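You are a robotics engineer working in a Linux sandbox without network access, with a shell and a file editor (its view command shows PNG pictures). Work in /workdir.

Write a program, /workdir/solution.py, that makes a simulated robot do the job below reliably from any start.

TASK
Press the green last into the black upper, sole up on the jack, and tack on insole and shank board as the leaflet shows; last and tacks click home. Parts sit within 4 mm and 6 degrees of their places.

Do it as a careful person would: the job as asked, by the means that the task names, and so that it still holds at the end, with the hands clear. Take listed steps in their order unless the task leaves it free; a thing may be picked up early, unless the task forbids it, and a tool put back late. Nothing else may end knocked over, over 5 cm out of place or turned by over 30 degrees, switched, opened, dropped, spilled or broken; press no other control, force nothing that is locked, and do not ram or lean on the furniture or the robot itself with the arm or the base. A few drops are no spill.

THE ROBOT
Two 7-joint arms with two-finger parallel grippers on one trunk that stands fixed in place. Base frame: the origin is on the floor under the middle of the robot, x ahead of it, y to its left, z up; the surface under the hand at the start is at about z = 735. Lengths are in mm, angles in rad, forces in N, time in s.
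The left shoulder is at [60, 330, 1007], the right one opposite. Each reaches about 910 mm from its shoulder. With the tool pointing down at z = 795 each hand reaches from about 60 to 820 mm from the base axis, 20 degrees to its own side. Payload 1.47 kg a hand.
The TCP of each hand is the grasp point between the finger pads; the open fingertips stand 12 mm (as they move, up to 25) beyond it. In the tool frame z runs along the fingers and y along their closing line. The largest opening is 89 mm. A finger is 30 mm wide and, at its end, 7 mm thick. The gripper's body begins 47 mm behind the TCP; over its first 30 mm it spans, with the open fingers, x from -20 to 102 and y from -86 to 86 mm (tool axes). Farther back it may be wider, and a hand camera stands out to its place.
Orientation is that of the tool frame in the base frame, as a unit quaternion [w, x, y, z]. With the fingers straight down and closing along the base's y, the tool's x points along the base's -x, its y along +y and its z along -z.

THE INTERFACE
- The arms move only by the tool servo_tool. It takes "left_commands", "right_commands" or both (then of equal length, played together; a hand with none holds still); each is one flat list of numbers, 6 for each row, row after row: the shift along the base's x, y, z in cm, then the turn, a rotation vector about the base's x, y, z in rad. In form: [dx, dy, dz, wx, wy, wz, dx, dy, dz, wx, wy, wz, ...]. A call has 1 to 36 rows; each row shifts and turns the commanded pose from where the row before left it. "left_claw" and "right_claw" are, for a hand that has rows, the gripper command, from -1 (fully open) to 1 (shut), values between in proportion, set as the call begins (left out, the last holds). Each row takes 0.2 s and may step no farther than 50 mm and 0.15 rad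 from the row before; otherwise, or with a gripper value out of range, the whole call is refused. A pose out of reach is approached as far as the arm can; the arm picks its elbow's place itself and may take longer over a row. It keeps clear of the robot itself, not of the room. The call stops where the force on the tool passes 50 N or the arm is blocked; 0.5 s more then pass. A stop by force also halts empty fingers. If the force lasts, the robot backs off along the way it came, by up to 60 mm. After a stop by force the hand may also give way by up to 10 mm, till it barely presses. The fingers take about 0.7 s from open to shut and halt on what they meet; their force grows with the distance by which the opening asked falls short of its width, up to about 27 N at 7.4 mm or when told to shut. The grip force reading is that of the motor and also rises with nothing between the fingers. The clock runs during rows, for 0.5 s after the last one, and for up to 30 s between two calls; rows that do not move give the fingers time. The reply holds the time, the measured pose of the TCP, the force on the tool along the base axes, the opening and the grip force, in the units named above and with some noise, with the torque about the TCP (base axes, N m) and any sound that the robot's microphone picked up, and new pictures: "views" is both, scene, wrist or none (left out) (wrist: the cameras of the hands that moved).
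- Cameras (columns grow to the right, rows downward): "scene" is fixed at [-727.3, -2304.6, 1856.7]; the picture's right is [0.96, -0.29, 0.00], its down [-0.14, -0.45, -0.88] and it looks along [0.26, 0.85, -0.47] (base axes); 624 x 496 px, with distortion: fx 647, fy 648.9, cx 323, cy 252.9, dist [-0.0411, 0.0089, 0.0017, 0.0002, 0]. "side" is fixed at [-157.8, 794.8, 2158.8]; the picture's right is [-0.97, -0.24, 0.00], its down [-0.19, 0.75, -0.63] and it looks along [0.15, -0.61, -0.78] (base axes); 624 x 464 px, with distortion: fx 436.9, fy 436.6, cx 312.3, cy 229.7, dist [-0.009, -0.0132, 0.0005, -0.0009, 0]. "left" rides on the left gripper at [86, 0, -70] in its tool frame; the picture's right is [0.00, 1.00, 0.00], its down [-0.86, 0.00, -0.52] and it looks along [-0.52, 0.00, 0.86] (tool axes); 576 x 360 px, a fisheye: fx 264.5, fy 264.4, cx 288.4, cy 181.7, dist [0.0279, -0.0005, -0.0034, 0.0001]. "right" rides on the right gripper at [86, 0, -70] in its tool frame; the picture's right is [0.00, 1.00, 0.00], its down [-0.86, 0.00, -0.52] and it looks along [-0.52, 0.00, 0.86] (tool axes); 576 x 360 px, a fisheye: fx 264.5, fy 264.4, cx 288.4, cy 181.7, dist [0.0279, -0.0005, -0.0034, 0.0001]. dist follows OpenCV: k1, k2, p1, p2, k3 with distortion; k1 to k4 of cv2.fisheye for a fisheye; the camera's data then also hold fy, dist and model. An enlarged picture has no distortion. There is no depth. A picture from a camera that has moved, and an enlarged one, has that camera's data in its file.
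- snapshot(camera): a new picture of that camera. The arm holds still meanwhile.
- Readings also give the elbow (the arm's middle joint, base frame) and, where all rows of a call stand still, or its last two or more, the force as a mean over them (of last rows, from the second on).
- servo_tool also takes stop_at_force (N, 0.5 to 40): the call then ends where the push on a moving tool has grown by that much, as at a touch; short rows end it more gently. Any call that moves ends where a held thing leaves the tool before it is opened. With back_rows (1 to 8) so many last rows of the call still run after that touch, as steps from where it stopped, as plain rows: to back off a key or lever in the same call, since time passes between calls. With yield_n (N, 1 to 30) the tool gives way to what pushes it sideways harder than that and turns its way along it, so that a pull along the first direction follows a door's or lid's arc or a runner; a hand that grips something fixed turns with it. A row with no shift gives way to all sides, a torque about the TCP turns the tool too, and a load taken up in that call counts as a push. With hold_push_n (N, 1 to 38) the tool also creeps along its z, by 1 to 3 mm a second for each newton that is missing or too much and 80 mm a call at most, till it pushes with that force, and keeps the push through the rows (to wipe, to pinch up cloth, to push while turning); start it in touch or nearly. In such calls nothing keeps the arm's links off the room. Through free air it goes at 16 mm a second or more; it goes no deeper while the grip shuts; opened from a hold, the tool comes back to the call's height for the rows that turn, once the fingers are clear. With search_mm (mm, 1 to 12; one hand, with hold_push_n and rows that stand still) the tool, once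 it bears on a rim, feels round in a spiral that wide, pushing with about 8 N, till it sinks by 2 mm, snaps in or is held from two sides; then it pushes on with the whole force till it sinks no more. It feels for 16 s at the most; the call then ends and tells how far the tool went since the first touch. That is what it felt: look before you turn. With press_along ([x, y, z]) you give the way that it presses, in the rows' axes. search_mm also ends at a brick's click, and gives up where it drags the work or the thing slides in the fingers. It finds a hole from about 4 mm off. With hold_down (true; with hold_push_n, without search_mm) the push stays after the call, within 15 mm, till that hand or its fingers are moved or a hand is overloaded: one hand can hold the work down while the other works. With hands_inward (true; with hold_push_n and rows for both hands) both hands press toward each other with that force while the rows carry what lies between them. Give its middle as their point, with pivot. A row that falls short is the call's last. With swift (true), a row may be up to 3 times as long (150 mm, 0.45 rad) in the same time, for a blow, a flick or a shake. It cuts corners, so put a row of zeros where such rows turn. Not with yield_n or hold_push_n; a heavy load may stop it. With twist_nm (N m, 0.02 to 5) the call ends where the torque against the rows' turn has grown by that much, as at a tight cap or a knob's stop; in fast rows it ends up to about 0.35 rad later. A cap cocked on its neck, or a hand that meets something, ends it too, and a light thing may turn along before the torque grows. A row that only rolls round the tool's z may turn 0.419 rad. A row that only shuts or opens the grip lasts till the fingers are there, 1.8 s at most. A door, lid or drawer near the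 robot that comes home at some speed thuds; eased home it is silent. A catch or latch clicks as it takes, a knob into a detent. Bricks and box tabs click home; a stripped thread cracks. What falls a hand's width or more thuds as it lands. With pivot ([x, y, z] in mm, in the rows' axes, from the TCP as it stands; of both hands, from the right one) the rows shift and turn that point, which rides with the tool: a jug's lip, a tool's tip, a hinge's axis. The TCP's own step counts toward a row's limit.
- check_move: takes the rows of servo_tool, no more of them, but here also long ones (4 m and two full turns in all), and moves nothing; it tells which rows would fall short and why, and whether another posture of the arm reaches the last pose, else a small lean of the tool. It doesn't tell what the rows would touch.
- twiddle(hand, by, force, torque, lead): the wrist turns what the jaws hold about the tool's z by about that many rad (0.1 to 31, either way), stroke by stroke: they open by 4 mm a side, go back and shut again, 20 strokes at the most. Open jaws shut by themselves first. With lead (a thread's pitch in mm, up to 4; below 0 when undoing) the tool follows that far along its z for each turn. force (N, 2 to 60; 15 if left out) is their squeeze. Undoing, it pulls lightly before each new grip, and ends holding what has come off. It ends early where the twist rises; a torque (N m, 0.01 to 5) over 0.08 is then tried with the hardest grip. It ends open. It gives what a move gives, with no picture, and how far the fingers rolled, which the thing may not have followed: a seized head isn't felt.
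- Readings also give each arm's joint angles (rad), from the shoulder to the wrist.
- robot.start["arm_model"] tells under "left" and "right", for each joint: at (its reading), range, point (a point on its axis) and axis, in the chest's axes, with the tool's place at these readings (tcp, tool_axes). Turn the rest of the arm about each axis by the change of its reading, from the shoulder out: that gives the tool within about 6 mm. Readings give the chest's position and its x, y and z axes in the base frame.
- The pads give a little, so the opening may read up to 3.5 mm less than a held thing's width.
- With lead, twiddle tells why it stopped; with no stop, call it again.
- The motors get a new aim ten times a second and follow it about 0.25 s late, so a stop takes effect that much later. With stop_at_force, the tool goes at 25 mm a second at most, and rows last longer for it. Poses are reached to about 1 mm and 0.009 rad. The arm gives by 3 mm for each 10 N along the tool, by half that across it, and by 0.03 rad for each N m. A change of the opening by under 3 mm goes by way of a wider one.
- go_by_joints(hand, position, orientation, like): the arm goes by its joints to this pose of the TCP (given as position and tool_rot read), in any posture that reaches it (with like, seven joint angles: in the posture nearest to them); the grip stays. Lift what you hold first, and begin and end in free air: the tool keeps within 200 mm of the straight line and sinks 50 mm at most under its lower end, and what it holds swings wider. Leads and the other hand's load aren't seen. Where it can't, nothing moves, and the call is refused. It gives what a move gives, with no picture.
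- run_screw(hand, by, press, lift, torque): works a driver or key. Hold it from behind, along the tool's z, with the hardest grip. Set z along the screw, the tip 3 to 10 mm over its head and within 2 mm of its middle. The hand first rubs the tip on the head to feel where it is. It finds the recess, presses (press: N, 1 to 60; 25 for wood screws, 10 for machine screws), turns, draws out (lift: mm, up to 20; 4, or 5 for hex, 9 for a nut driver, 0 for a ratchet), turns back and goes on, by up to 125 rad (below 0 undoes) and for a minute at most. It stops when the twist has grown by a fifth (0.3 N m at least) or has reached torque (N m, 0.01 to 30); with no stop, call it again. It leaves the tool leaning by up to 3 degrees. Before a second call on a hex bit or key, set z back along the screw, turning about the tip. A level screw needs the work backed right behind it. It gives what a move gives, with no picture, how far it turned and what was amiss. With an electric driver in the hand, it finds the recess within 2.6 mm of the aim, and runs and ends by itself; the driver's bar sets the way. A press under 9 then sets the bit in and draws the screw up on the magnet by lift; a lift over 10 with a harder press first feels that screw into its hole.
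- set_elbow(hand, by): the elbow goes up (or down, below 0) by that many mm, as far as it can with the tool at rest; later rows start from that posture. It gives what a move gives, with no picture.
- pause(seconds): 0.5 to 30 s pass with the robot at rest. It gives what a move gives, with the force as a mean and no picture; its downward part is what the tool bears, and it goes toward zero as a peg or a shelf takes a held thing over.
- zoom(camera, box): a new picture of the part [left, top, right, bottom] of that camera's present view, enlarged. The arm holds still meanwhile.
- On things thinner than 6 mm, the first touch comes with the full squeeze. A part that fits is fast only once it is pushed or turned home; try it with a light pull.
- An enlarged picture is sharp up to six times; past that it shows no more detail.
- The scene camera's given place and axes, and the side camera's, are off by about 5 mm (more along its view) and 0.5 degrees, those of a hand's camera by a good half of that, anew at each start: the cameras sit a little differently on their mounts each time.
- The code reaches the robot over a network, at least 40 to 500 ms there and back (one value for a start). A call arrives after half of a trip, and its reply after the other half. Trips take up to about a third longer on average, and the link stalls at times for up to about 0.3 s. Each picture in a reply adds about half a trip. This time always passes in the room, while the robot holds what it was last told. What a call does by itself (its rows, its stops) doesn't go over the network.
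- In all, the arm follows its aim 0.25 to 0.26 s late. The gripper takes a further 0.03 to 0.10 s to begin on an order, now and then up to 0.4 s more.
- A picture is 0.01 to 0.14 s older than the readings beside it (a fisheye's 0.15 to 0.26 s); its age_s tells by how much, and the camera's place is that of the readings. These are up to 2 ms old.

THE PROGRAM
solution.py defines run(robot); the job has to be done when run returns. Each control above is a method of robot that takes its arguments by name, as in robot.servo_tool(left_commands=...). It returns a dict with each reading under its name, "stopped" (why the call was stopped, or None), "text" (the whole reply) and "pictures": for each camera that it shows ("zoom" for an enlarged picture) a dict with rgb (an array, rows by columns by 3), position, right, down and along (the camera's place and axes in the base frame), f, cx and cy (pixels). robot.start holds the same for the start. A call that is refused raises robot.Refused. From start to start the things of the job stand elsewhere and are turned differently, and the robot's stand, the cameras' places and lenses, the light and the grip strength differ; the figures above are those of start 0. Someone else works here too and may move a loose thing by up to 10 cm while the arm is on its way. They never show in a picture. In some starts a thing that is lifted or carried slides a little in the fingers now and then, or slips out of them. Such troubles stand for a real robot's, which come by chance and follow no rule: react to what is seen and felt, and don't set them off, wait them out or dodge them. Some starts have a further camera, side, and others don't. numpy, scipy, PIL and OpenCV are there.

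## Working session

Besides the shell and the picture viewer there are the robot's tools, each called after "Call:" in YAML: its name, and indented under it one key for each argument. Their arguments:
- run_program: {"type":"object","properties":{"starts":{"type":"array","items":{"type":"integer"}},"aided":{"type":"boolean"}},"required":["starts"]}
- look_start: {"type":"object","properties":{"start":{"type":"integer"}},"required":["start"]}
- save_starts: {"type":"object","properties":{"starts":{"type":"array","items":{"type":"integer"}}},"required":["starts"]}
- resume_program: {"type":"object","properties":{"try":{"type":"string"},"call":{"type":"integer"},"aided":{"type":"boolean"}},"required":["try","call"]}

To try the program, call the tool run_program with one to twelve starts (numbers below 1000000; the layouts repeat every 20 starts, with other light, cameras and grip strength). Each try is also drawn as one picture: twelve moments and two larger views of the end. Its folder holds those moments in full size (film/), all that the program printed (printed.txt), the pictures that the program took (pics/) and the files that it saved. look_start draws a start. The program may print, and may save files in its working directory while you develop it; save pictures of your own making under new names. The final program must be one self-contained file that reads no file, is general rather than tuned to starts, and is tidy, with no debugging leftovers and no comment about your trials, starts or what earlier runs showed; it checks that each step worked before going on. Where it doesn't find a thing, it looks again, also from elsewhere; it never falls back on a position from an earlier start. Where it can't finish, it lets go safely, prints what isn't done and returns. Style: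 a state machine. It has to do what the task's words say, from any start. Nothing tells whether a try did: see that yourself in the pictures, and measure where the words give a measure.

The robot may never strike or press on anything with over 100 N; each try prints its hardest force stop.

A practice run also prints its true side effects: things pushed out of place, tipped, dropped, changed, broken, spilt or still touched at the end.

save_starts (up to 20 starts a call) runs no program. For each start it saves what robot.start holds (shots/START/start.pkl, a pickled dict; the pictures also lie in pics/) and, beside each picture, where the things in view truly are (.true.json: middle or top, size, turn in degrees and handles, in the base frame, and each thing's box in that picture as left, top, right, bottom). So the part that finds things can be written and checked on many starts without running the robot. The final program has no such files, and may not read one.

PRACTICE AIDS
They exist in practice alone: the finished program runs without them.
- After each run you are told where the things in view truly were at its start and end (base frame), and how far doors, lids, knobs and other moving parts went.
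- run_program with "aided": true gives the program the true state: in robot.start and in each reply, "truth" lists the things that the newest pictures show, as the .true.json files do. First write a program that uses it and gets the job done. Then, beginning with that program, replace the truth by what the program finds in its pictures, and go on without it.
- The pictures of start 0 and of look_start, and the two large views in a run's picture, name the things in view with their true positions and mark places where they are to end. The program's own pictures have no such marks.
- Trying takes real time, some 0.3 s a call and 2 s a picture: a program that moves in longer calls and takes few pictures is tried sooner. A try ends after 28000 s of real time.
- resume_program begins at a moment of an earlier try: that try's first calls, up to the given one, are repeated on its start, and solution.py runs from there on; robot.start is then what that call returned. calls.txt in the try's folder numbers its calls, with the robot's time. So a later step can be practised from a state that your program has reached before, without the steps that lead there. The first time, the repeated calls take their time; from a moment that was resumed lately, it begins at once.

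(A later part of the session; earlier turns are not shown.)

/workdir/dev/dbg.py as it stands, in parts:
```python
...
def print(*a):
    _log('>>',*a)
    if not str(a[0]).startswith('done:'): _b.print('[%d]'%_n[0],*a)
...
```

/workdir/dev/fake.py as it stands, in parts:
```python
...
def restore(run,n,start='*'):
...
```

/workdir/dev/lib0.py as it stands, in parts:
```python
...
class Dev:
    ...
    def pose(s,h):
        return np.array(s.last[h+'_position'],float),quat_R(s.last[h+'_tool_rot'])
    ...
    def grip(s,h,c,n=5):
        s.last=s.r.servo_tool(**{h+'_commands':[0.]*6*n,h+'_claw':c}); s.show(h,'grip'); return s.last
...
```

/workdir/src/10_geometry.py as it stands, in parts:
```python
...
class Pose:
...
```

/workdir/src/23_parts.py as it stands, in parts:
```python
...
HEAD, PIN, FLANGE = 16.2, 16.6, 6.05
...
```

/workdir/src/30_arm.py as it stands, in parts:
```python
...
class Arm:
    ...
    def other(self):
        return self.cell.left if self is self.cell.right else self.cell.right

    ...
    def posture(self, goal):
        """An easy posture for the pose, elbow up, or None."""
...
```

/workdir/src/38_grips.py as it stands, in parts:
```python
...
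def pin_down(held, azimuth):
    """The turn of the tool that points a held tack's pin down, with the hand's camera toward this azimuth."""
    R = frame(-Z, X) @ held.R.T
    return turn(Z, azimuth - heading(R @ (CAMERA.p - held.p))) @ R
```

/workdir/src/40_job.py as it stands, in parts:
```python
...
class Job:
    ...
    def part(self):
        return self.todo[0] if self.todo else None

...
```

```bash
cd /workdir; grep -n "cannot get over" -B25 -A6 runs/036_start45/log.txt | cut -c1-220; cat > tmp/t1.py <<'E'
exec(open('/workdir/dev/fake.py').read())
np.set_printoptions(precision=2,suppress=True)
job=restore(36,560,45)
arm=job.holder; print(arm.name, job.part.name); held=arm.grip.held
print(held.p,held.R, arm.pose.p, arm.pose.R)
hole=job.seat@job.part.hole; print(hole, job.jack.p)
for az in range(-180,180,20):
    R=pin_down(held,az); P=Pose(hole+50*Z-R@(held@(PIN*X)),R)
    print(az,P.p,np.linalg.det(R),R[:,2],arm.posture(P), arm.other.posture(P))
E
python tmp/t1.py
```

```text
138-   [492] triangulate [509.9 155.5 865.4]
139-   [496] fit_held_tack tip [509.8 155.1 871.6] in tool [-31.9   0.3  18. ] askew 0.4
140-   [496] triangulate [509.8 155.5 865.4]
141-   [497] touch [510.4 137.6 882.2] heard: snap
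142-500 t1169 PRESS_TACK waist tack
143->> done: waist tack
144-501 t1170 FIND_TACK heel tack
145-   [510] fit_tack head [324.4  66.9 741.5] az 45 el 0
146-510 t1193 PICK_TACK heel tack
147-   [519] touch [317.3  60.1 760.3]
148-   [521] take left [317.5  60.6 761.3] gap 12.4 asked 0.0
149-523 t1224 DRIVE_TACK heel tack
150-   [525] carried in 2 calls [-0.0, 0.2, -0.3, 2.5, 1.3, 1.7, -2.7] room 56
151-   [531] fit_held_tack tip [415.5 154.9 873.8] in tool [-34.7  -0.3  20.9] askew 0.2
152-   [531] triangulate [414.1 155.3 865.3]
153-   [537] fit_held_tack tip [415.  155.2 871.8] in tool [-34.7  -0.9  20.5] askew 0.4
154-   [537] triangulate [414.2 155.2 865.4]
155-   [538] touch [414.6 175.5 884.3] heard: snap
156-541 t1261 PRESS_TACK heel tack
157->> done: heel tack
158-542 t1262 FIND_TACK toe tack
159-   [550] fit_tack head [ 459.8 -149.   764.7] az -180 el -90
160-550 t1281 PICK_TACK toe tack
161-   [558] take right [ 458.9 -149.3  783.9] gap 11.9 asked 0.0
162-560 t1300 DRIVE_TACK toe tack
163:>> DRIVE_TACK: the hand cannot get over the hole
164-560 t1300 RECOVER toe tack
165-561 t1302 MOVE_TACK toe tack
166-   [562] carried in 1 calls [0.2, -0.4, 0.3, 2.5, 0.2, 1.1, 0.4] room 141
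167-   [564] touch [ 346.6 -149.3  778.6]
168-567 t1315 FIND_TACK toe tack
169-   [578] fit_tack head [ 376.2 -122.9  741.7] az -121 el 1
right toe tack
[ 0.93  0.   27.25] [[ 0.  0.  1.]
 [ 0. -1.  0.]
 [ 1.  0.  0.]] [ 458.9 -149.   903.9] [[ 1.  0.  0.]
 [-0. -1.  0.]
 [ 0. -0. -1.]]
[585.15 156.38 863.17] [504.24 154.49 735.  ]
-180 [586.07 156.44 957.02] 1.0 [ 0. -0. -1.] None [ 0.15  0.29  0.19  1.7  -0.06  1.15 -2.78]
-160 [586.   156.75 957.02] 0.9999999999999994 [ 0. -0. -1.] None [ 0.16  0.29  0.18  1.7  -0.06  1.15 -2.43]
-140 [585.82 157.02 957.02] 1.0 [ 0. -0. -1.] None [ 0.17  0.29  0.17  1.71 -0.05  1.15 -2.09]
-120 [585.56 157.21 957.02] 1.0 [ 0. -0. -1.] None [ 0.18  0.29  0.16  1.71 -0.05  1.15 -1.74]
-100 [585.25 157.31 957.02] 0.9999999999999999 [ 0. -0. -1.] None [ 0.19  0.29  0.15  1.71 -0.05  1.15 -1.39]
-80 [584.93 157.29 957.02] 0.9999999999999999 [ 0.  0. -1.] None [ 0.19  0.29  0.14  1.71 -0.04  1.15 -1.05]
-60 [584.64 157.16 957.02] 0.9999999999999999 [ 0.  0. -1.] None [ 0.2   0.28  0.13  1.71 -0.04  1.15 -0.7 ]
-40 [584.4  156.94 957.02] 0.9999999999999997 [ 0.  0. -1.] None [ 0.21  0.28  0.12  1.71 -0.04  1.15 -0.35]
-20 [584.26 156.65 957.02] 1.0 [ 0.  0. -1.] None [ 0.22  0.28  0.11  1.71 -0.04  1.15 -0.  ]
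0 [584.22 156.33 957.02] 1.0 [-0.  0. -1.] None [ 0.23  0.28  0.1   1.71 -0.03  1.15  0.34]
20 [584.3  156.01 957.02] 0.9999999999999999 [-0.  0. -1.] None [ 0.24  0.29  0.09  1.71 -0.03  1.15  0.69]
40 [584.48 155.75 957.02] 0.9999999999999996 [-0.  0. -1.] None [ 0.25  0.29  0.08  1.71 -0.03  1.15  1.04]
60 [584.73 155.55 957.02] 0.9999999999999996 [-0.  0. -1.] None [ 0.26  0.29  0.07  1.7  -0.02  1.15  1.39]
80 [585.04 155.46 957.02] 0.9999999999999999 [-0.  0. -1.] None [ 0.27  0.29  0.06  1.7  -0.02  1.15  1.73]
100 [585.36 155.48 957.02] 0.9999999999999999 [-0. -0. -1.] None [ 0.27  0.29  0.05  1.7  -0.02  1.15  2.08]
120 [585.66 155.61 957.02] 0.9999999999999996 [-0. -0. -1.] None [ 0.28  0.29  0.04  1.7  -0.01  1.15  2.42]
140 [585.89 155.83 957.02] 1.0 [-0. -0. -1.] None [ 0.29  0.29  0.03  1.7  -0.01  1.15  2.77]
160 [586.04 156.12 957.02] 0.9999999999999994 [-0. -0. -1.] None None
```

```bash
cd /workdir; sed -n 1,70p runs/036_start31/log.txt | cut -c1-200; cat dev/dbg.py | head -120
```

```text
0 t0 SURVEY clearing of the jack
26 t75 CALIBRATE clearing of the jack
   [48] fit_mount n[21, 13] [-2.3 -2.2 -8.4] r[-0.1 -0.3 -0. ] miss 0.13
48 t134 CALIBRATE clearing of the jack
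   [60] go_by_joints was refused: it found no way there; nothing moved [0.49, 0.38, 0.47, 2.17, -2.29, 0.53, 1.78] [0.99, 0.88, 0.12, 1.07, -0.65, 1.23, 0.65]
   [61] go_by_joints was refused: it found no way there; nothing moved [0.75, 0.62, 0.28, 1.62, -1.46, 0.87, 1.22] [0.99, 0.88, 0.12, 1.07, -0.65, 1.23, 0.65]
   [62] go_by_joints was refused: it found no way there; nothing moved [0.87, 0.76, 0.21, 1.34, -1.06, 1.06, 0.94] [0.99, 0.88, 0.12, 1.07, -0.65, 1.23, 0.65]
   [62] go_by_joints was refused: it found no way there; nothing moved [0.87, 0.76, 0.21, 1.34, -1.06, 1.06, 0.94] [1.03, 0.86, 0.1, 1.12, -0.74, 1.26, 1.28]
   [63] go_by_joints was refused: it found no way there; nothing moved [0.96, 0.81, 0.14, 1.23, -0.89, 1.16, 1.1] [1.03, 0.86, 0.1, 1.12, -0.74, 1.26, 1.28]
   [63] go_by_joints was refused: it found no way there; nothing moved [0.96, 0.81, 0.14, 1.23, -0.89, 1.16, 1.1] [0.99, 0.84, 0.12, 1.17, -0.81, 1.21, 1.19]
   [63] go_by_joints was refused: it found no way there; nothing moved [0.96, 0.81, 0.14, 1.23, -0.89, 1.16, 1.1] [1.03, 0.86, 0.1, 1.12, -0.74, 1.26, 1.28]
   [63] go_by_joints was refused: it found no way there; nothing moved [0.96, 0.81, 0.14, 1.23, -0.89, 1.16, 1.1] [0.99, 0.84, 0.12, 1.17, -0.81, 1.21, 1.19]
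   [64] go_by_joints was refused: it found no way there; nothing moved [0.97, 0.83, 0.15, 1.19, -0.86, 1.19, 1.15] [0.99, 0.84, 0.12, 1.17, -0.81, 1.21, 1.19]
   [74] fit_mount n[21, 14] [ 2.2  1.4 -4.2] r[ 0.   0.2 -0.1] miss 0.14
74 t177 FIND_TACK clearing of the jack
>> done: clearing of the jack
74 t177 PICK_SHOE upper
   [84] fit_shape 0.92 mid [542.5 144.1 772. ] [541.9 143.2 735.3] r[-0.3 -0.4 -2.3]
   [84] fit_shape 0.34 mid [546.1 154.6 765.2] [536.6 125.1 745.4] r[ 27.   83.4 155.5]
   [84] fit_shape 0.92 mid [542.4 144.  772. ] [541.8 143.3 735.2] r[ 0.1 -0.5 -2.3]
   [87] fit_shape 0.90 mid [542.7 144.2 772. ] [542.2 143.3 735.3] r[-0.3 -0.4 -2.4]
   [89] stopped in row 1 (left hand): the force on the tool passed its limit at 50 N (the readings are from after the stop); the
   [89] take left [514.3 140.2 811.8] gap 0.1 asked 0.0
   truth moulded upper [543.0, 143.0, 773.0] -2.0 180
>> PICK_SHOE: the left hand did not get hold of the upper
89 t219 RECOVER upper
91 t223 CHECK_JACK upper
   [98] fit_shape 0.29 mid [553.7   2.2 824.2] [556.6   3.8 860.8] r[-1.3  5.8 -0.1]
   [98] fit_shape 0.30 mid [579.9  -1.5 831.1] [581.8  -1.2 867.8] r[ 0.6  4.1 -3.4]
   [98] fit_shape 0.31 mid [544.7   2.5 824.7] [547.9   3.6 861.4] r[-0.6  6.3 -0.2]
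   [98] fit_shape 0.18 mid [560.9  22.4 833.6] [560.1  24.2 870.3] r[-1.5 -0.  -3.3]
   [98] fit_shape 0.31 mid [555.8  -6.6 833.8] [552.5  -9.1 870.3] r[ 4.8 -4.   3.5]
   truth moulded upper [468.0, 144.0, 773.0] -8.0 180
98 t235 PICK_SHOE upper
   [128] fit_shape 0.90 mid [468.2 144.6 771.7] [467.5 143.4 734.9] r[-0.7 -0.3 -7.9]
   [128] fit_shape 0.41 mid [466.1 137.1 726.5] [464.6 149.3 761.2] r[-18.   -2.4  -6.2]
   [128] fit_shape 0.90 mid [468.2 144.6 771.7] [467.5 143.5 735. ] r[-0.8 -0.3 -8. ]
   [131] fit_shape 0.91 mid [468.1 144.5 771.7] [467.4 143.4 735. ] r[-0.8 -0.4 -8. ]
   [133] take left [433.3 147.2 797.1] gap 64.7 asked 0.0
   truth moulded upper [468.0, 144.0, 773.0] -8.0 180
134 t321 TURN_SHOE upper
   [135] carried in 1 calls [0.2, 0.2, 0.2, 1.9, -0.0, 1.0, 0.2] room 63
   [136] carried in 1 calls [-0.3, 0.4, 0.1, 2.1, 1.4, 1.7, -1.0] room 83
   [142] fit_shape 0.84 mid [553.  143.9 963.4] [551.3 107.1 963.7] r[-89.3   0.8  -1.3]
   [142] fit_shape 0.84 mid [553.  143.9 963.4] [551.3 107.1 963.7] r[-89.3   0.8  -1.3]
   [145] take right [536.8 112.7 967.3] gap 76.2 asked 0.0
   truth moulded upper [555.0, 147.0, 964.0] -1.0 91
148 t355 SEAT_SHOE upper
   [149] stopped in row 9 (right hand): the held thing left the tool; the commanded pose is now the measured one heard: thud
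   truth moulded upper [555.0, 147.0, 964.0] -1.0 91
>> SEAT_SHOE: the right arm was stopped on its way (stopped in row 9 (right hand): the held thing left the tool; the commanded pose is now the measured one)
149 t358 RECOVER upper
150 t359 CHECK_JACK upper
   [157] fit_shape 0.20 mid [559.6   4.4 820.5] [559.9   4.5 857.2] r[1.  1.7 1.8]
   [157] fit_shape 0.28 mid [578.7  -2.  828.9] [579.5  -1.8 865.6] r[ 0.9  2.4 -3.7]
   [157] fit_shape 0.21 mid [546.2   3.3 824.8] [546.5   0.6 861.5] r[ 5.3  1.8 -1.1]
   [157] fit_shape 0.17 mid [559.1  13.  828.5] [556.8  14.4 865.1] r[-1.1 -2.3  1.8]
   [157] fit_shape 0.26 mid [559.3  -7.4 834.4] [555.5  -9.7 870.9] r[ 4.6 -4.9  3.5]
   truth moulded upper [589.0, 127.0, 769.0] 18.0 40
157 t372 PICK_SHOE upper
   [189] fit_shape 0.80 mid [588.7 124.8 770.3] [600.5 105.5 799.3] r[35.6 17.2 13.1]
   [189] fit_shape 0.31 mid [589.1 108.1 786.1] [584.8 123.  752.8] r[26.   3.1 12.6]
   [189] fit_shape 0.15 mid [575.9  94.9 770.3] [575.7  95.5 733.5] r[ 2.4 -0.8 23.3]
   [192] fit_shape 0.92 mid [589.  125.2 770.3] [600.8 105.9 799.3] r[35.6 17.2 13.1]
   [194] take left [581.  104.6 800.4] gap 75.2 asked 0.0
   truth moulded upper [589.0, 127.0, 769.0] 18.0 40
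195 t467 SEAT_SHOE upper
   [196] carried in 1 calls [0.5, 0.2, 0.1, 1.8, -0.2, 1.0, 0.7] room 92
   [202] fit_shape 0.93 mid [561.4   2.6 943.7] [560.6   1.3 980.4] r[ 3.3  0.1 -1.9]
   [202] fit_shape 0.92 mid [561.4   2.6 943.7] [560.6   1.3 980.4] r[ 3.3  0.1 -1.9]


# ---- development only
import os as _os, pickle as _pk, traceback as _tb, time as _tm
np.set_printoptions(precision=1,suppress=True,linewidth=200)
import builtins as _b
def _log(*a):
    with open('log.txt','a') as f: _b.print(*a,file=f)
def print(*a):
    _log('>>',*a)
    if not str(a[0]).startswith('done:'): _b.print('[%d]'%_n[0],*a)
_n=[0]; _truth={}; _tag=['']; _job=[None]
_call=Cell.call; _wall={}; _t0=_tm.time()
def _logged(self,control,**a):
    _n[0]+=1
    t0=_tm.time(); s0=self.reply['time_s']
    try: r=_call(self,control,**a); _w=_wall.setdefault(control,[0,0,0]); _w[0]+=1; _w[1]+=_tm.time()-t0; _w[2]+=self.reply['time_s']-s0
    except Trouble as e: _n[0]-=1; _log('   [%d]'%_n[0],str(e)[:200],*([np.round(getattr(self,a['hand']).joints,2).tolist(),np.round(a['like'],2).tolist()] if 'like' in a else [])); raise
    if r.get('truth') is not None and r.get('pictures'):
        seen={}
        for t in r['truth']: seen.setdefault(t['name'],[]).append(t)
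        _truth.update(seen)
    snd=[l for l in r['text'].split('\n') if l.startswith('heard')]
    st=r['stopped'] or ''
    if 'as much as was asked' in st: st='touch %s'%[h.pose.p for h in self.arms if h.name+'_commands' in a][0]
    if st or snd: _log('   [%d]'%_n[0],st[:120],*snd)
    return r
Cell.call=_logged
_pic=Arm.picture
def _saved(self,*a,**k):
    v=_pic(self,*a,**k); v.n=_n[0]; v.tag=_tag[0]; v.arm=self.name
    v.tools={h.name:(h.pose.p,h.pose.R,h.gap) for h in(self,self.other)}; v.truth=dict(_truth)
    d=dict(v.__dict__); d['tones']=None; d['given']=(v.given.p,v.given.R); d['pose']=(v.pose.p,v.pose.R); d['rgb']=cv2.imencode('.png',v.rgb)[1]
    _pk.dump(d,open('v%04d.pkl'%_n[0],'wb')); return v
Arm.picture=_saved
def ps(P): return 'None' if P is None else '%s r%s'%(P.p.round(1),np.degrees(rotvec(P.R)).round(1))
def psu(P): return '%s r%s'%(P.p.round(1),np.degrees(rotvec(P.R@DOWNWARD)).round(1))
def tr(*names):
    for n in names:
        for t in _truth.get(n,[]): _log('   truth',n,t['centre'],t['yaw'],t['tilt'])
_NAMES={'upper':'moulded upper','last':'tack-holed last','insole':'punched insole','shank board':'shank board'}
def _spy(name,fmt):
    f=globals()[name]
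    def g(*a,**k):
        r=f(*a,**k); s=fmt(r,*a)
        if s: _log('   [%d] %s'%(_n[0],name),s)
        return r
    globals()[name]=g
_spy('fit_shape',lambda r,s,*a: None if s is SPOOL else '%.2f mid %s %s'%(r[0],r[1]@s.middle,(ps if r[1].R[2,2]>-.5 else psu)(r[1])))
_spy('fit_holes',lambda r,s,*a: 'n%d %s miss %s'%(len(s),ps(r),r and np.abs(hole_misses(s,r)).reshape(-1,2).max(1)))
_spy('fit_mount',lambda r,s,*a: 'n%s %s miss %.2f'%([len(x) for x in s],ps(r[0]),r[1]))
_spy('fit_tack',lambda r,*a: 'None' if r is None else 'head %s az %.0f el %.0f'%(r@SPOOL.middle,heading(r.R[:,0]),np.degrees(np.arcsin(r.R[2,0]))))
_spy('fit_held_tack',lambda r,v,t,*a: 'None' if r is None else 'tip %s in tool %s askew %.1f'%(t@r@(PIN*X),r@(PIN*X),angle(t.R@r.R[:,0],-Z)))
_spy('triangulate',lambda r,*a: str(r) if _tag[0]=='DRIVE_TACK' else None)
_take=Arm.take
def _took(self,*a):
    try: _take(self,*a)
    finally: _log('   [%d] take'%_n[0],self.name,self.pose.p,'gap %.1f asked %.1f'%(self.gap,self.asked))
Arm.take=_took
_carry=Arm.carry
def _carried(self,*a):
    n=_n[0]; _carry(self,*a)
    if _tag[0] in('DRIVE_TACK','MOVE_TACK','TURN_SHOE','SEAT_SHOE'): _log('   [%d] carried in %d calls'%(_n[0],_n[0]-n),np.round(self.joints,1).tolist(),'room %.0f'%self.clearance(self.joints))
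Arm.carry=_carried
def _enc(o):
    if isinstance(o,(Pose,Block,Prism,Plan,View)): return ('obj',type(o).__name__,{k:_enc(v) for k,v in o.__dict__.items() if k!='tones'})
    if isinstance(o,(Shoe,Sheet,Tack)): return ('part',o.name)
    if isinstance(o,Arm): return ('arm',o.name)
    if isinstance(o,Grip): return ('grip',[_enc(x) for x in o])
    if isinstance(o,dict): return ('dict',[(_enc(k),_enc(v)) for k,v in o.items()])
    if isinstance(o,(list,tuple)): return ('list',[_enc(x) for x in o])
    return ('raw',o)
def _dec(e,job):
    if e[0]=='obj':
        C=globals()[e[1]]; o=C.__new__(C); o.__dict__.update({k:_dec(v,job) for k,v in e[2].items()}); o.tones=None; return o
    if e[0]=='part': return [p for p in(STRAYS,UPPER,LAST,INSOLE,SHANK,*TACKS) if p.name==e[1]][0]
    if e[0]=='arm': return getattr(job,e[1])
    if e[0]=='grip': return Grip(*[_dec(x,job) for x in e[1]])
    if e[0]=='dict': return {_dec(k,job):_dec(v,job) for k,v in e[1]}
    if e[0]=='list': return [_dec(x,job) for x in e[1]]
    return e[1]
def _wrap(name):
    f=getattr(Job,name.lower())
    def g(self):
        _tag[0]=name; _job[0]=self
        if name!='NEXT': _log('%d t%.0f %s'%(_n[0],self.cell.reply['time_s'],name),self.part.name if self.part else '')
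        if name!='NEXT' and _n[0] and not _os.path.exists('s%04d.bin'%_n[0]):
            st={k:getattr(self,k) for k in('todo','uncalibrated','rounds','heads','seen','jack','seat','tack')}
            st['blocks']={k:v for k,v in self.blocks.items() if k not in('jack','plate')}
            st['arms']=[(a.mount,a.grip,a.asked) for a in self.cell.arms]; st['mats']=[a.mat for a in self.cell.arms]; st['state']=name; st['heard']=self.cell.clicks; st['readings']=[(a.joints,a.pose,a.gap) for a in self.cell.arms]
            st['mat']=None if self.plan is None else np.packbits(self.plan.mat)
            import zlib; open('s%04d.bin'%_n[0],'wb').write(zlib.compress(_pk.dumps(_enc(st))))
        try: return f(self)
        except Trouble: raise
        except Exception: _log(_tb.format_exc()[-900:]); raise
        finally:
            if name.startswith(('CHECK','PRESS_LAST','PICK_S','SEAT','TURN')) and self.part: tr(*[_NAMES[p.name] for p in(UPPER,LAST,INSOLE,SHANK) if p.name==_was[0]])
            _was[0]=self.part.name if self.part else ''
    setattr(Job,name.lower(),g)
_was=['']; PATIENCE=6
for _s in State:
    if _s is not State.DONE: _wrap(_s.name)
def resume(robot,blob,n,state=None,stop=None):
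    import zlib,base64
    job=Job(robot); st=_dec(_pk.loads(zlib.decompress(base64.b64decode(blob))),job); _n[0]=n
    for k in('todo','uncalibrated','rounds','heads','seen','jack','seat','tack'): setattr(job,k,st[k])
    job.blocks.update(st['blocks']); job.blocks.update(jack_blocks(job.jack)); job.cell.still=False; job.cell.clicks=st.get('heard',0)
    for a,(m,g,k) in zip(job.cell.arms,st['arms']): a.mount,a.grip,a.asked=m,g,k
    for a,m in zip(job.cell.arms,st.get('mats',[np.array([5,-.16,-.1])]*2)): a.mat=m
    P=Plan.__new__(Plan); P.middle=np.array([560,0,BENCH]); P.grain=4.; P.points=level_grid(P.middle,620,4.); P.mat=np.unpackbits(st['mat'])[:311*311].reshape(311,311)>0
    job.plan=P
    if isinstance(job.part,Tack): job.views=[None]
    first_state=getattr(job,(state or st['state']).lower()); job.survey=first_state
    if stop: setattr(job,stop.lower(),lambda:State.DONE)
    job.run()
_run=Job.run
def _timed(self):
    try: _run(self)
    finally: open('timing.txt','w').write('start %s wall %.0f cpu %.0f %s'%(_tm.strftime('%H:%M:%S',_tm.gmtime(_t0)),_tm.time()-_t0,_tm.process_time(),{k:np.round(v).tolist() for k,v in _wall.items()}))
Job.run=_timed
```

```bash
cd /workdir; cat src/21_sight.py | sed -n 1,183p
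```

```text
# ---------------------------------------------------------------- colours, patterns and holes

# The ranges of each paint's tones, counted from those of the bench's mat.
PAINTS = {
    "mat": ((-0.9, 0.5), (-0.05, 0.05), (-0.05, 0.05)),
    "mat or its glow": ((-1.6, 0.5), (-0.07, 0.13), (-0.22, 0.06)),
    "green": ((-1.5, -0.25), (-0.03, 0.08), (-0.16, -0.04)),
    "black": ((-2.6, -0.65), (0.07, 0.2), (0.06, 0.165)),
    "dark": ((-4.0, -1.45), (-0.1, 0.25), (-0.12, 0.2)),
    "steel": ((-2.6, -0.45), (0.0, 0.14), (0.13, 0.27)),
    "white": ((-0.6, 0.9), (0.08, 0.22), (0.03, 0.2)),
    "red": ((-1.7, -0.4), (0.72, 1.1), (-0.14, 0.1)),
    "orange": ((-2.2, -0.1), (0.58, 1.0), (-0.95, -0.33)),
    "yellow": ((-1.6, 0.7), (0.1, 0.46), (-2.0, -0.55)),
}


def mat_tones(views):
    """The tones that the mat has in one camera's wide views: those of the commonest light, greenish paint."""
    found = np.concatenate([tones(view.rgb)[::2, ::2].reshape(-1, 3) for view in views])
    bright, red, blue = found.T
    found = found[(bright > 4.5) & (red < 0.03) & (np.abs(red + blue + 0.27) < 0.15)]
    edges = np.arange(-0.5, 0.2, 0.01)
    counts = np.histogram2d(*found.T[1:], edges, weights=np.exp(2 * found[:, 0]))[0]
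    peak = np.unravel_index(cv2.GaussianBlur(counts, (0, 0), 1.5).argmax(), counts.shape)
    return lit_mat(found, np.r_[5.0, edges[list(peak)] + 0.005]) - [0.15, 0, 0]  # a hand that is near shades the mat


def lit_mat(found, usual):
    """The tones of the brighter half of the mat among those found, if there is enough of it; else the usual ones."""
    mat = found[np.all(np.abs(found - usual) < [0.7, 0.07, 0.07], axis=-1)]
    return np.median(mat[mat[:, 0] >= np.median(mat[:, 0])], axis=0) if len(mat) > 0.02 * len(found) else usual


def balanced(view):
    """The view's tones, counted from those of the mat in it, which takes out the exposure and the colour cast."""
    if view.tones is None:
        found = tones(view.rgb)
        view.tones = found - np.float32(lit_mat(found.reshape(-1, 3), view.mat))
    return view.tones


def paint(view, *names):
    """For each pixel, from 0 to 1, whether it has one of these paints."""
    share = 0
    for name in names:
        low, high = np.array(PAINTS[name], np.float32).T
        inside = np.minimum(balanced(view) - low, high - balanced(view)) / np.float32([0.2, 0.04, 0.04])
        share = share + np.clip(inside.min(-1) + 0.5, 0, 1)
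    return np.minimum(share, 1)


def level_grid(middle, reach, grain):
    """A square of points on the level plane through the middle; x grows down its rows and y along them."""
    offsets = np.arange(-round(reach / grain), round(reach / grain) + 1) * grain
    return middle + offsets[:, None, None] * X + offsets[None, :, None] * Y


def lay(view, image, points):
    """What an image of the view's size holds at a grid of points, and which of these are in sight."""
    pixels = np.clip(view.project(points), -10, 5000)
    hidden = cv2.dilate(hidden_by(view, view.hands), disc(4))
    return sample(image, pixels), view.shows(pixels) & (sample(hidden, pixels) == 0)


class Pattern:
    """How a thing looks from above. Each layer has its paints, its height and the outlines that it fills."""

    def __init__(self, *layers):
        self.layers = layers
        self.reach = max(np.linalg.norm(o, axis=1).max() for _, _, outlines in layers for o in outlines) + 12

    @functools.lru_cache(maxsize=None)
    def kernels(self, grain):
        half, kernels = int(self.reach / grain) + 1, []
        for _, _, outlines in self.layers:
            mask = np.zeros((4 * (2 * half + 1),) * 2, np.uint8)
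            for outline in outlines:
                cv2.fillPoly(mask, [np.round((np.array(outline)[:, ::-1] / grain + half) * 4 + 1.5).astype(np.int32)], 1)
            ring = cv2.dilate(mask, disc(4 * max(8 / grain, 3))) - mask
            kernel = (mask / mask.sum() - ring / ring.sum()).astype(np.float32) * 8
            kernels.append(cv2.resize(kernel, (2 * half + 1,) * 2, interpolation=cv2.INTER_AREA))
        return kernels

    def best(self, view, near, span, grain, yaws):
        points = level_grid(near, span + self.reach, grain)
        plans = []
        for paints, height, _ in self.layers:
            image = cv2.GaussianBlur(paint(view, *paints), (0, 0), 0.1 + 0.4 * grain * view.scale(near))
            share, seen = lay(view, image, points + height * Z)
            plans.append(np.float32((2 * share - 1) * seen))
        allowed = np.linalg.norm(points - near, axis=-1) <= span
        found = -1.0, None
        for yaw in yaws:
            score = 0
            for plan, kernel in zip(plans, self.kernels(grain)):
                turned = cv2.warpAffine(kernel, cv2.getRotationMatrix2D((len(kernel) // 2,) * 2, yaw, 1), kernel.shape)
                score = score + cv2.filter2D(plan, -1, turned, borderType=cv2.BORDER_CONSTANT) / len(plans)
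            score = np.where(allowed, score, -1)
            if score.max() > found[0]:
                found = float(score.max()), Pose(points[np.unravel_index(score.argmax(), score.shape)], turn(Z, yaw))
        return found

    def search(self, view, near, span, yaw=0.0, swing=180.0):
        """The best match (0 to 1) and its pose, at the level of the point near and within span of it."""
        score, pose = self.best(view, near, span, 4.0, yaw + np.arange(-swing, swing + 1, 6.0))
        if score < 0.25:
            return score, pose
        return self.best(view, pose.p, 7, 1.0, heading(pose.R[:, 0]) + np.arange(-4, 4.1, 1.0))


def find_hole(view, point, leeway=3.0, radius=2.0):
    """The pixel of the middle of the hole that lies in a level face near the point, or None."""
    grain = radius / 6
    points = level_grid(point, leeway + 3.5 * radius, grain)
    pixels = view.project(points)
    patch = sample(cv2.GaussianBlur(view.rgb, (0, 0), max(0.5, 0.5 * grain * view.scale(point))), pixels)
    contrast = np.linalg.norm(np.log((patch + 8.0) / (cv2.medianBlur(patch, 33) + 8.0)), axis=-1).astype(np.float32)
    away = np.hypot(*np.mgrid[-11:12, -11:12])
    inside, around = away < 5.5, (away > 8) & (away < 11)
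    score = cv2.filter2D(np.minimum(contrast, 0.6), -1, inside / inside.sum() - around / around.sum())
    score[(np.linalg.norm(points - point, axis=-1) > leeway) | ~view.shows(pixels, 2 * radius * view.scale(point))] = 0
    if score.max() < 0.2:
        return None
    middle = points[np.unravel_index(score.argmax(), score.shape)]
    for _ in range(4):
        away = np.linalg.norm(points - middle, axis=-1) / radius
        level = max(np.percentile(contrast[away < 0.7], 20), 0.15)
        weight = np.clip(2 * contrast / level - 0.5, 0, 1) * (away < 1.6) + 1e-9
        middle = (points * weight[..., None]).sum((0, 1)) / weight.sum()
    return view.project(middle) if 0.55 < np.sqrt(weight.sum() / np.pi) / 6 < 1.45 else None


def solve(misses, leeway, slack):
    """The small step, within about the leeway, that makes the misses least; those far over the slack count little."""
    leeway, step = np.array(leeway, float), np.zeros(len(leeway))
    for wide in (30, 10, 5, 3, 2, 2, 2):
        miss = misses(step)
        J = np.column_stack([(misses(step + 1e-5 * e) - miss) / 1e-5 for e in np.eye(len(step))])
        w = 1 / slack**2 / (1 + (miss / slack / wide) ** 2) ** 2
        step = step - np.linalg.solve(J.T * w @ J + np.diag(leeway**-2), J.T * w @ miss + step / leeway**2)
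    return step


def hole_misses(sightings, pose, mount=None):
    """How far (mm) a part's holes are from where they were seen. A sighting is a view, a hole and its pixel."""
    return np.concatenate([(view.project(pose @ hole, mount and view.given @ mount) - pixel) / view.scale(pose.p)
                           for view, hole, pixel in sightings])


def sight_holes(views, pose, holes, leeway):
    found = [(view, hole, find_hole(view, pose @ hole, leeway)) for view in views for hole in holes]
    return [(view, hole, pixel) for view, hole, pixel in found
            if pixel is not None and not hidden_by(view, view.hands)[int(pixel[1]), int(pixel[0])]]


def fit_holes(sightings, pose, least, rise, tilt):
    """The pose that fits the sighted holes, or at least so many of them; or None.

    It may rise (mm) and tilt (degrees) by about so much.
    """
    leeway = np.r_[10, 10, rise, np.radians([tilt, tilt, 10])]
    for count in range(len(sightings), least - 1, -1):
        fits = []
        for some in itertools.combinations(sightings, count):
            fit = pose.nudged(solve(lambda step: hole_misses(some, pose.nudged(step)), leeway, 0.25))
            fits.append((np.abs(hole_misses(some, fit)).max(), fit))
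        miss, fit = min(fits, key=first)
        if miss < (1.2 if count == len(sightings) else 0.8):
            return fit
    return None


def fit_mount(sightings, poses):
    """The correction to a hand camera's given place, from the holes of level parts, and the usual miss."""
    def misses(step):
        mount, moves = Pose().nudged(step[:6]), step[6:].reshape(-1, 4)
        return np.concatenate([hole_misses(seen, pose.nudged(np.r_[move[:3], 0, 0, move[3]]), mount)
                               for seen, pose, move in zip(sightings, poses, moves)])

    step = solve(misses, [4, 4, 8, 0.01, 0.01, 0.01] + [15, 15, 0.5, 0.1] * len(poses), 0.25)
    return Pose().nudged(step[:6]), float(np.percentile(np.abs(misses(step)), 85))
```

```bash
cd /workdir; sed -n 1,156p src/20_shapes.py
```

```text
# ---------------------------------------------------------------- shapes and how they are fitted to pictures


class Solid:
    """A shape given as rings of corners, one behind the other."""

    def __init__(self, corners):
        self.corners = corners
        step = np.roll(corners, -1, 1) - corners
        self.points = np.concatenate([corners + step * k / 3 for k in range(3)], 1).reshape(-1, 3)
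        self.middle = (self.points.min(0) + self.points.max(0)) / 2

    def mask(self, view, pose, shrink=1):
        rings = (np.clip(view.project(pose @ self.corners[::shrink]), -2000, 3000) + 0.5) / shrink - 0.5
        mask = np.zeros(np.array(view.rgb.shape[:2]) // shrink, np.uint8)
        for a, b in zip(rings, rings[1:]):
            fill(mask, np.concatenate([a, b]))
        return mask

    def outline(self, view, pose, mask):
        """The points on the silhouette (their numbers) and the outward normals in the picture."""
        contours = cv2.findContours(mask, cv2.RETR_EXTERNAL, cv2.CHAIN_APPROX_NONE)[0]
        edge = max(contours, key=len)[:, 0].astype(float) if contours else np.zeros((0, 2))
        normal = unit((np.roll(edge, -5, 0) - np.roll(edge, 5, 0))[:, ::-1] * [-1, 1])
        keep = view.shows(edge, 6) & (np.arange(len(edge)) % 5 == 0)
        edge, normal = edge[keep], normal[keep]
        pixels = view.project(pose @ self.points)
        near = cKDTree(pixels).query(edge, 5)[1]
        outmost = np.einsum("ikj,ij->ik", pixels[near], normal).argmax(1)
        return near[np.arange(len(near)), outmost], normal


def loft(table, ends):
    """A shoe-shaped solid: x to the toe, z from the sole to the ankle, origin in the middle of the sole.

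    Each row of the table is a cross-section from heel to toe: its middle y, the z of its sole and top, and its half
    width at seven levels. The ends give the x of heel and toe at those levels.
    """
    table, (back, front) = np.array(table, float), np.array(ends, float)
    at = np.linspace(0, 1, 3 * len(table) - 2)
    rows = PchipInterpolator(np.linspace(0, 1, len(table)), table)(at)
    x = back + (front - back) * (1 - np.cos(np.pi * at[:, None])) / 2
    sole, top, middle, half = rows[:, 1:2], rows[:, 2:3], rows[:, :1], rows[:, 3:]
    z = sole + 6 * (np.arange(7) > 0) + np.array([0, 0, 0.2, 0.45, 0.7, 0.9, 1]) * (top - sole - 6)
    left, right = (np.stack([x, middle + side * half, z], -1) for side in (1, -1))
    return Solid(np.concatenate([left, right[:, ::-1]], 1))


def lathe(stations, radii):
    """A solid that is round about x."""
    x = np.linspace(stations[0], stations[-1], 21)[:, None]
    radius, about = np.interp(x, stations, radii), np.linspace(0, 2 * np.pi, 20, endpoint=False)
    return Solid(np.stack([x + 0 * about, radius * np.cos(about), radius * np.sin(about)], -1))


def fill(mask, pixels):
    cv2.fillConvexPoly(mask, cv2.convexHull(np.round(pixels * 8).astype(np.int32)), 1, cv2.LINE_8, 3)


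def disc(radius):
    size = 2 * max(1, int(round(radius))) + 1
    return cv2.getStructuringElement(cv2.MORPH_ELLIPSE, (size, size))


def tones(rgb):
    """Brightness, and red and blue against green, all as logarithms."""
    log = np.log(cv2.GaussianBlur(rgb.astype(np.float32), (0, 0), 0.8) + 6)
    return np.dstack([log[..., 1], log[..., 0] - log[..., 1], log[..., 2] - log[..., 1]])


def likeness(view, mask, hidden, margin):
    """For each pixel, how much more its colour belongs to the inside of the mask than to its surroundings."""
    cells = np.clip((tones(view.rgb) - [1.7, -0.6, -0.6]) / [0.125, 0.0375, 0.0375], 0, 31).astype(int)
    cells = cells @ [1024, 32, 1]
    inside = cv2.erode(mask, disc(margin / 2)) > hidden
    around = cv2.dilate(mask, disc(margin + 14)) > cv2.dilate(mask, disc(margin / 2)) + hidden
    share = []
    for region in (inside, around):
        counts = np.bincount(cells[region], minlength=32**3).reshape(32, 32, 32) / max(region.sum(), 1)
        share.append(ndimage.gaussian_filter(counts, (1.0, 0.7, 0.7)).ravel())
    return ((share[0] + 1e-6) / (share[0] + share[1] + 6e-6)).astype(np.float32)[cells]


def find_edges(view, like, pixels, normal, reach):
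    """Where, along each normal, the thing's colour ends; and how clearly."""
    steps = np.arange(-reach - 6, reach + 7)
    line = pixels[:, None] + normal[:, None] * steps[:, None]
    total = np.cumsum(sample(like, line), 1)
    drop = (2 * total[:, 5:-6] - total[:, :-11] - total[:, 10:-1])[:, : 2 * reach + 2] / 5
    where = steps[5:-6][: 2 * reach + 2] + 0.5
    best = (drop * np.exp(-0.35 * (where / reach) ** 2)).argmax(1)
    rows = np.arange(len(best))
    fine = where[best][:, None] + np.arange(-3, 3.1, 0.5)
    colour = sample(view.rgb.astype(np.float32), pixels[:, None] + normal[:, None] * fine[..., None])
    slope = np.linalg.norm(colour[:, 2:] - colour[:, :-2], axis=-1) ** 3 + 1e-6
    return (slope * fine[:, 1:-1]).sum(1) / slope.sum(1), np.clip(drop[rows, best] * 2 - 0.3, 0, 1)


def hidden_by(view, solids):
    hidden = np.zeros(view.rgb.shape[:2], np.uint8)
    for corners in solids:
        if ((corners - view.pose.p) @ view.pose.R[:, 2]).min() > 5:
            fill(hidden, np.clip(view.project(corners), -2000, 3000))
    return hidden


def match_outline(shape, view, pose, hidden, reach_mm, like=None):
    """Pairs the silhouette's points with edges in the picture."""
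    reach = int(max(3, reach_mm * view.scale(pose.p)))
    mask = shape.mask(view, pose)
    if like is None:
        like = likeness(view, mask, hidden, min(reach, 14))
    index, normal = shape.outline(view, pose, mask)
    pixels = view.project(pose @ shape.points[index])
    keep = view.shows(pixels, 4)
    keep[keep] = hidden[pixels[keep, 1].astype(int), pixels[keep, 0].astype(int)] == 0
    index, normal, pixels = index[keep], normal[keep], pixels[keep]
    if len(index) == 0:
        return index, normal, pixels, np.zeros(0), like
    along, weight = find_edges(view, like, pixels, normal, reach)
    return index, normal, pixels + normal * along[:, None], weight, like


def fit_shape(shape, views, pose, leeway, reach=(12, 8, 5, 3, 2)):
    """Moves the pose till the silhouette lies on the edges in all views.

    The leeway says how far the pose is expected to move along and about the base's axes (mm, degrees).
    Returns the share of the visible silhouette that lies on an edge, and the pose.
    """
    leeway = np.array(leeway, float) * np.r_[np.ones(3), np.full(3, np.pi / 180)]
    hidden = [hidden_by(view, view.hands) for view in views]
    start, step, agree = pose, np.zeros(6), 0.0
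    for reach_mm in reach:
        likes = [None] * len(views)
        for _ in range(2):
            matches = [match_outline(shape, v, pose, h, reach_mm, k) for v, h, k in zip(views, hidden, likes)]
            likes = [m[4] for m in matches]
            weight = np.concatenate([m[3] for m in matches])
            if weight.sum() < 10:
                return 0.0, pose

            def misses(step):
                moved = start.nudged(step)
                return np.concatenate([
                    ((v.project(moved @ shape.points[i]) - edge) * normal).sum(1) / v.scale(moved.p)
                    for v, (i, normal, edge, _, _) in zip(views, matches)])

            for _ in range(4):
                miss = misses(step)
                J = np.column_stack([(misses(step + 1e-4 * e) - miss) / 1e-4 for e in np.eye(6)])
                w = 0.3 * weight / (1 + (miss / (0.1 + reach_mm / 3)) ** 2) ** 2
                step = step - np.linalg.solve(J.T * w @ J + np.diag(leeway**-2), J.T * w @ miss + step / leeway**2)
            pose = start.nudged(step)
            agree = float(np.mean((np.abs(misses(step)) < 0.75 * reach_mm) & (weight > 0.2)))
    return agree, pose
```

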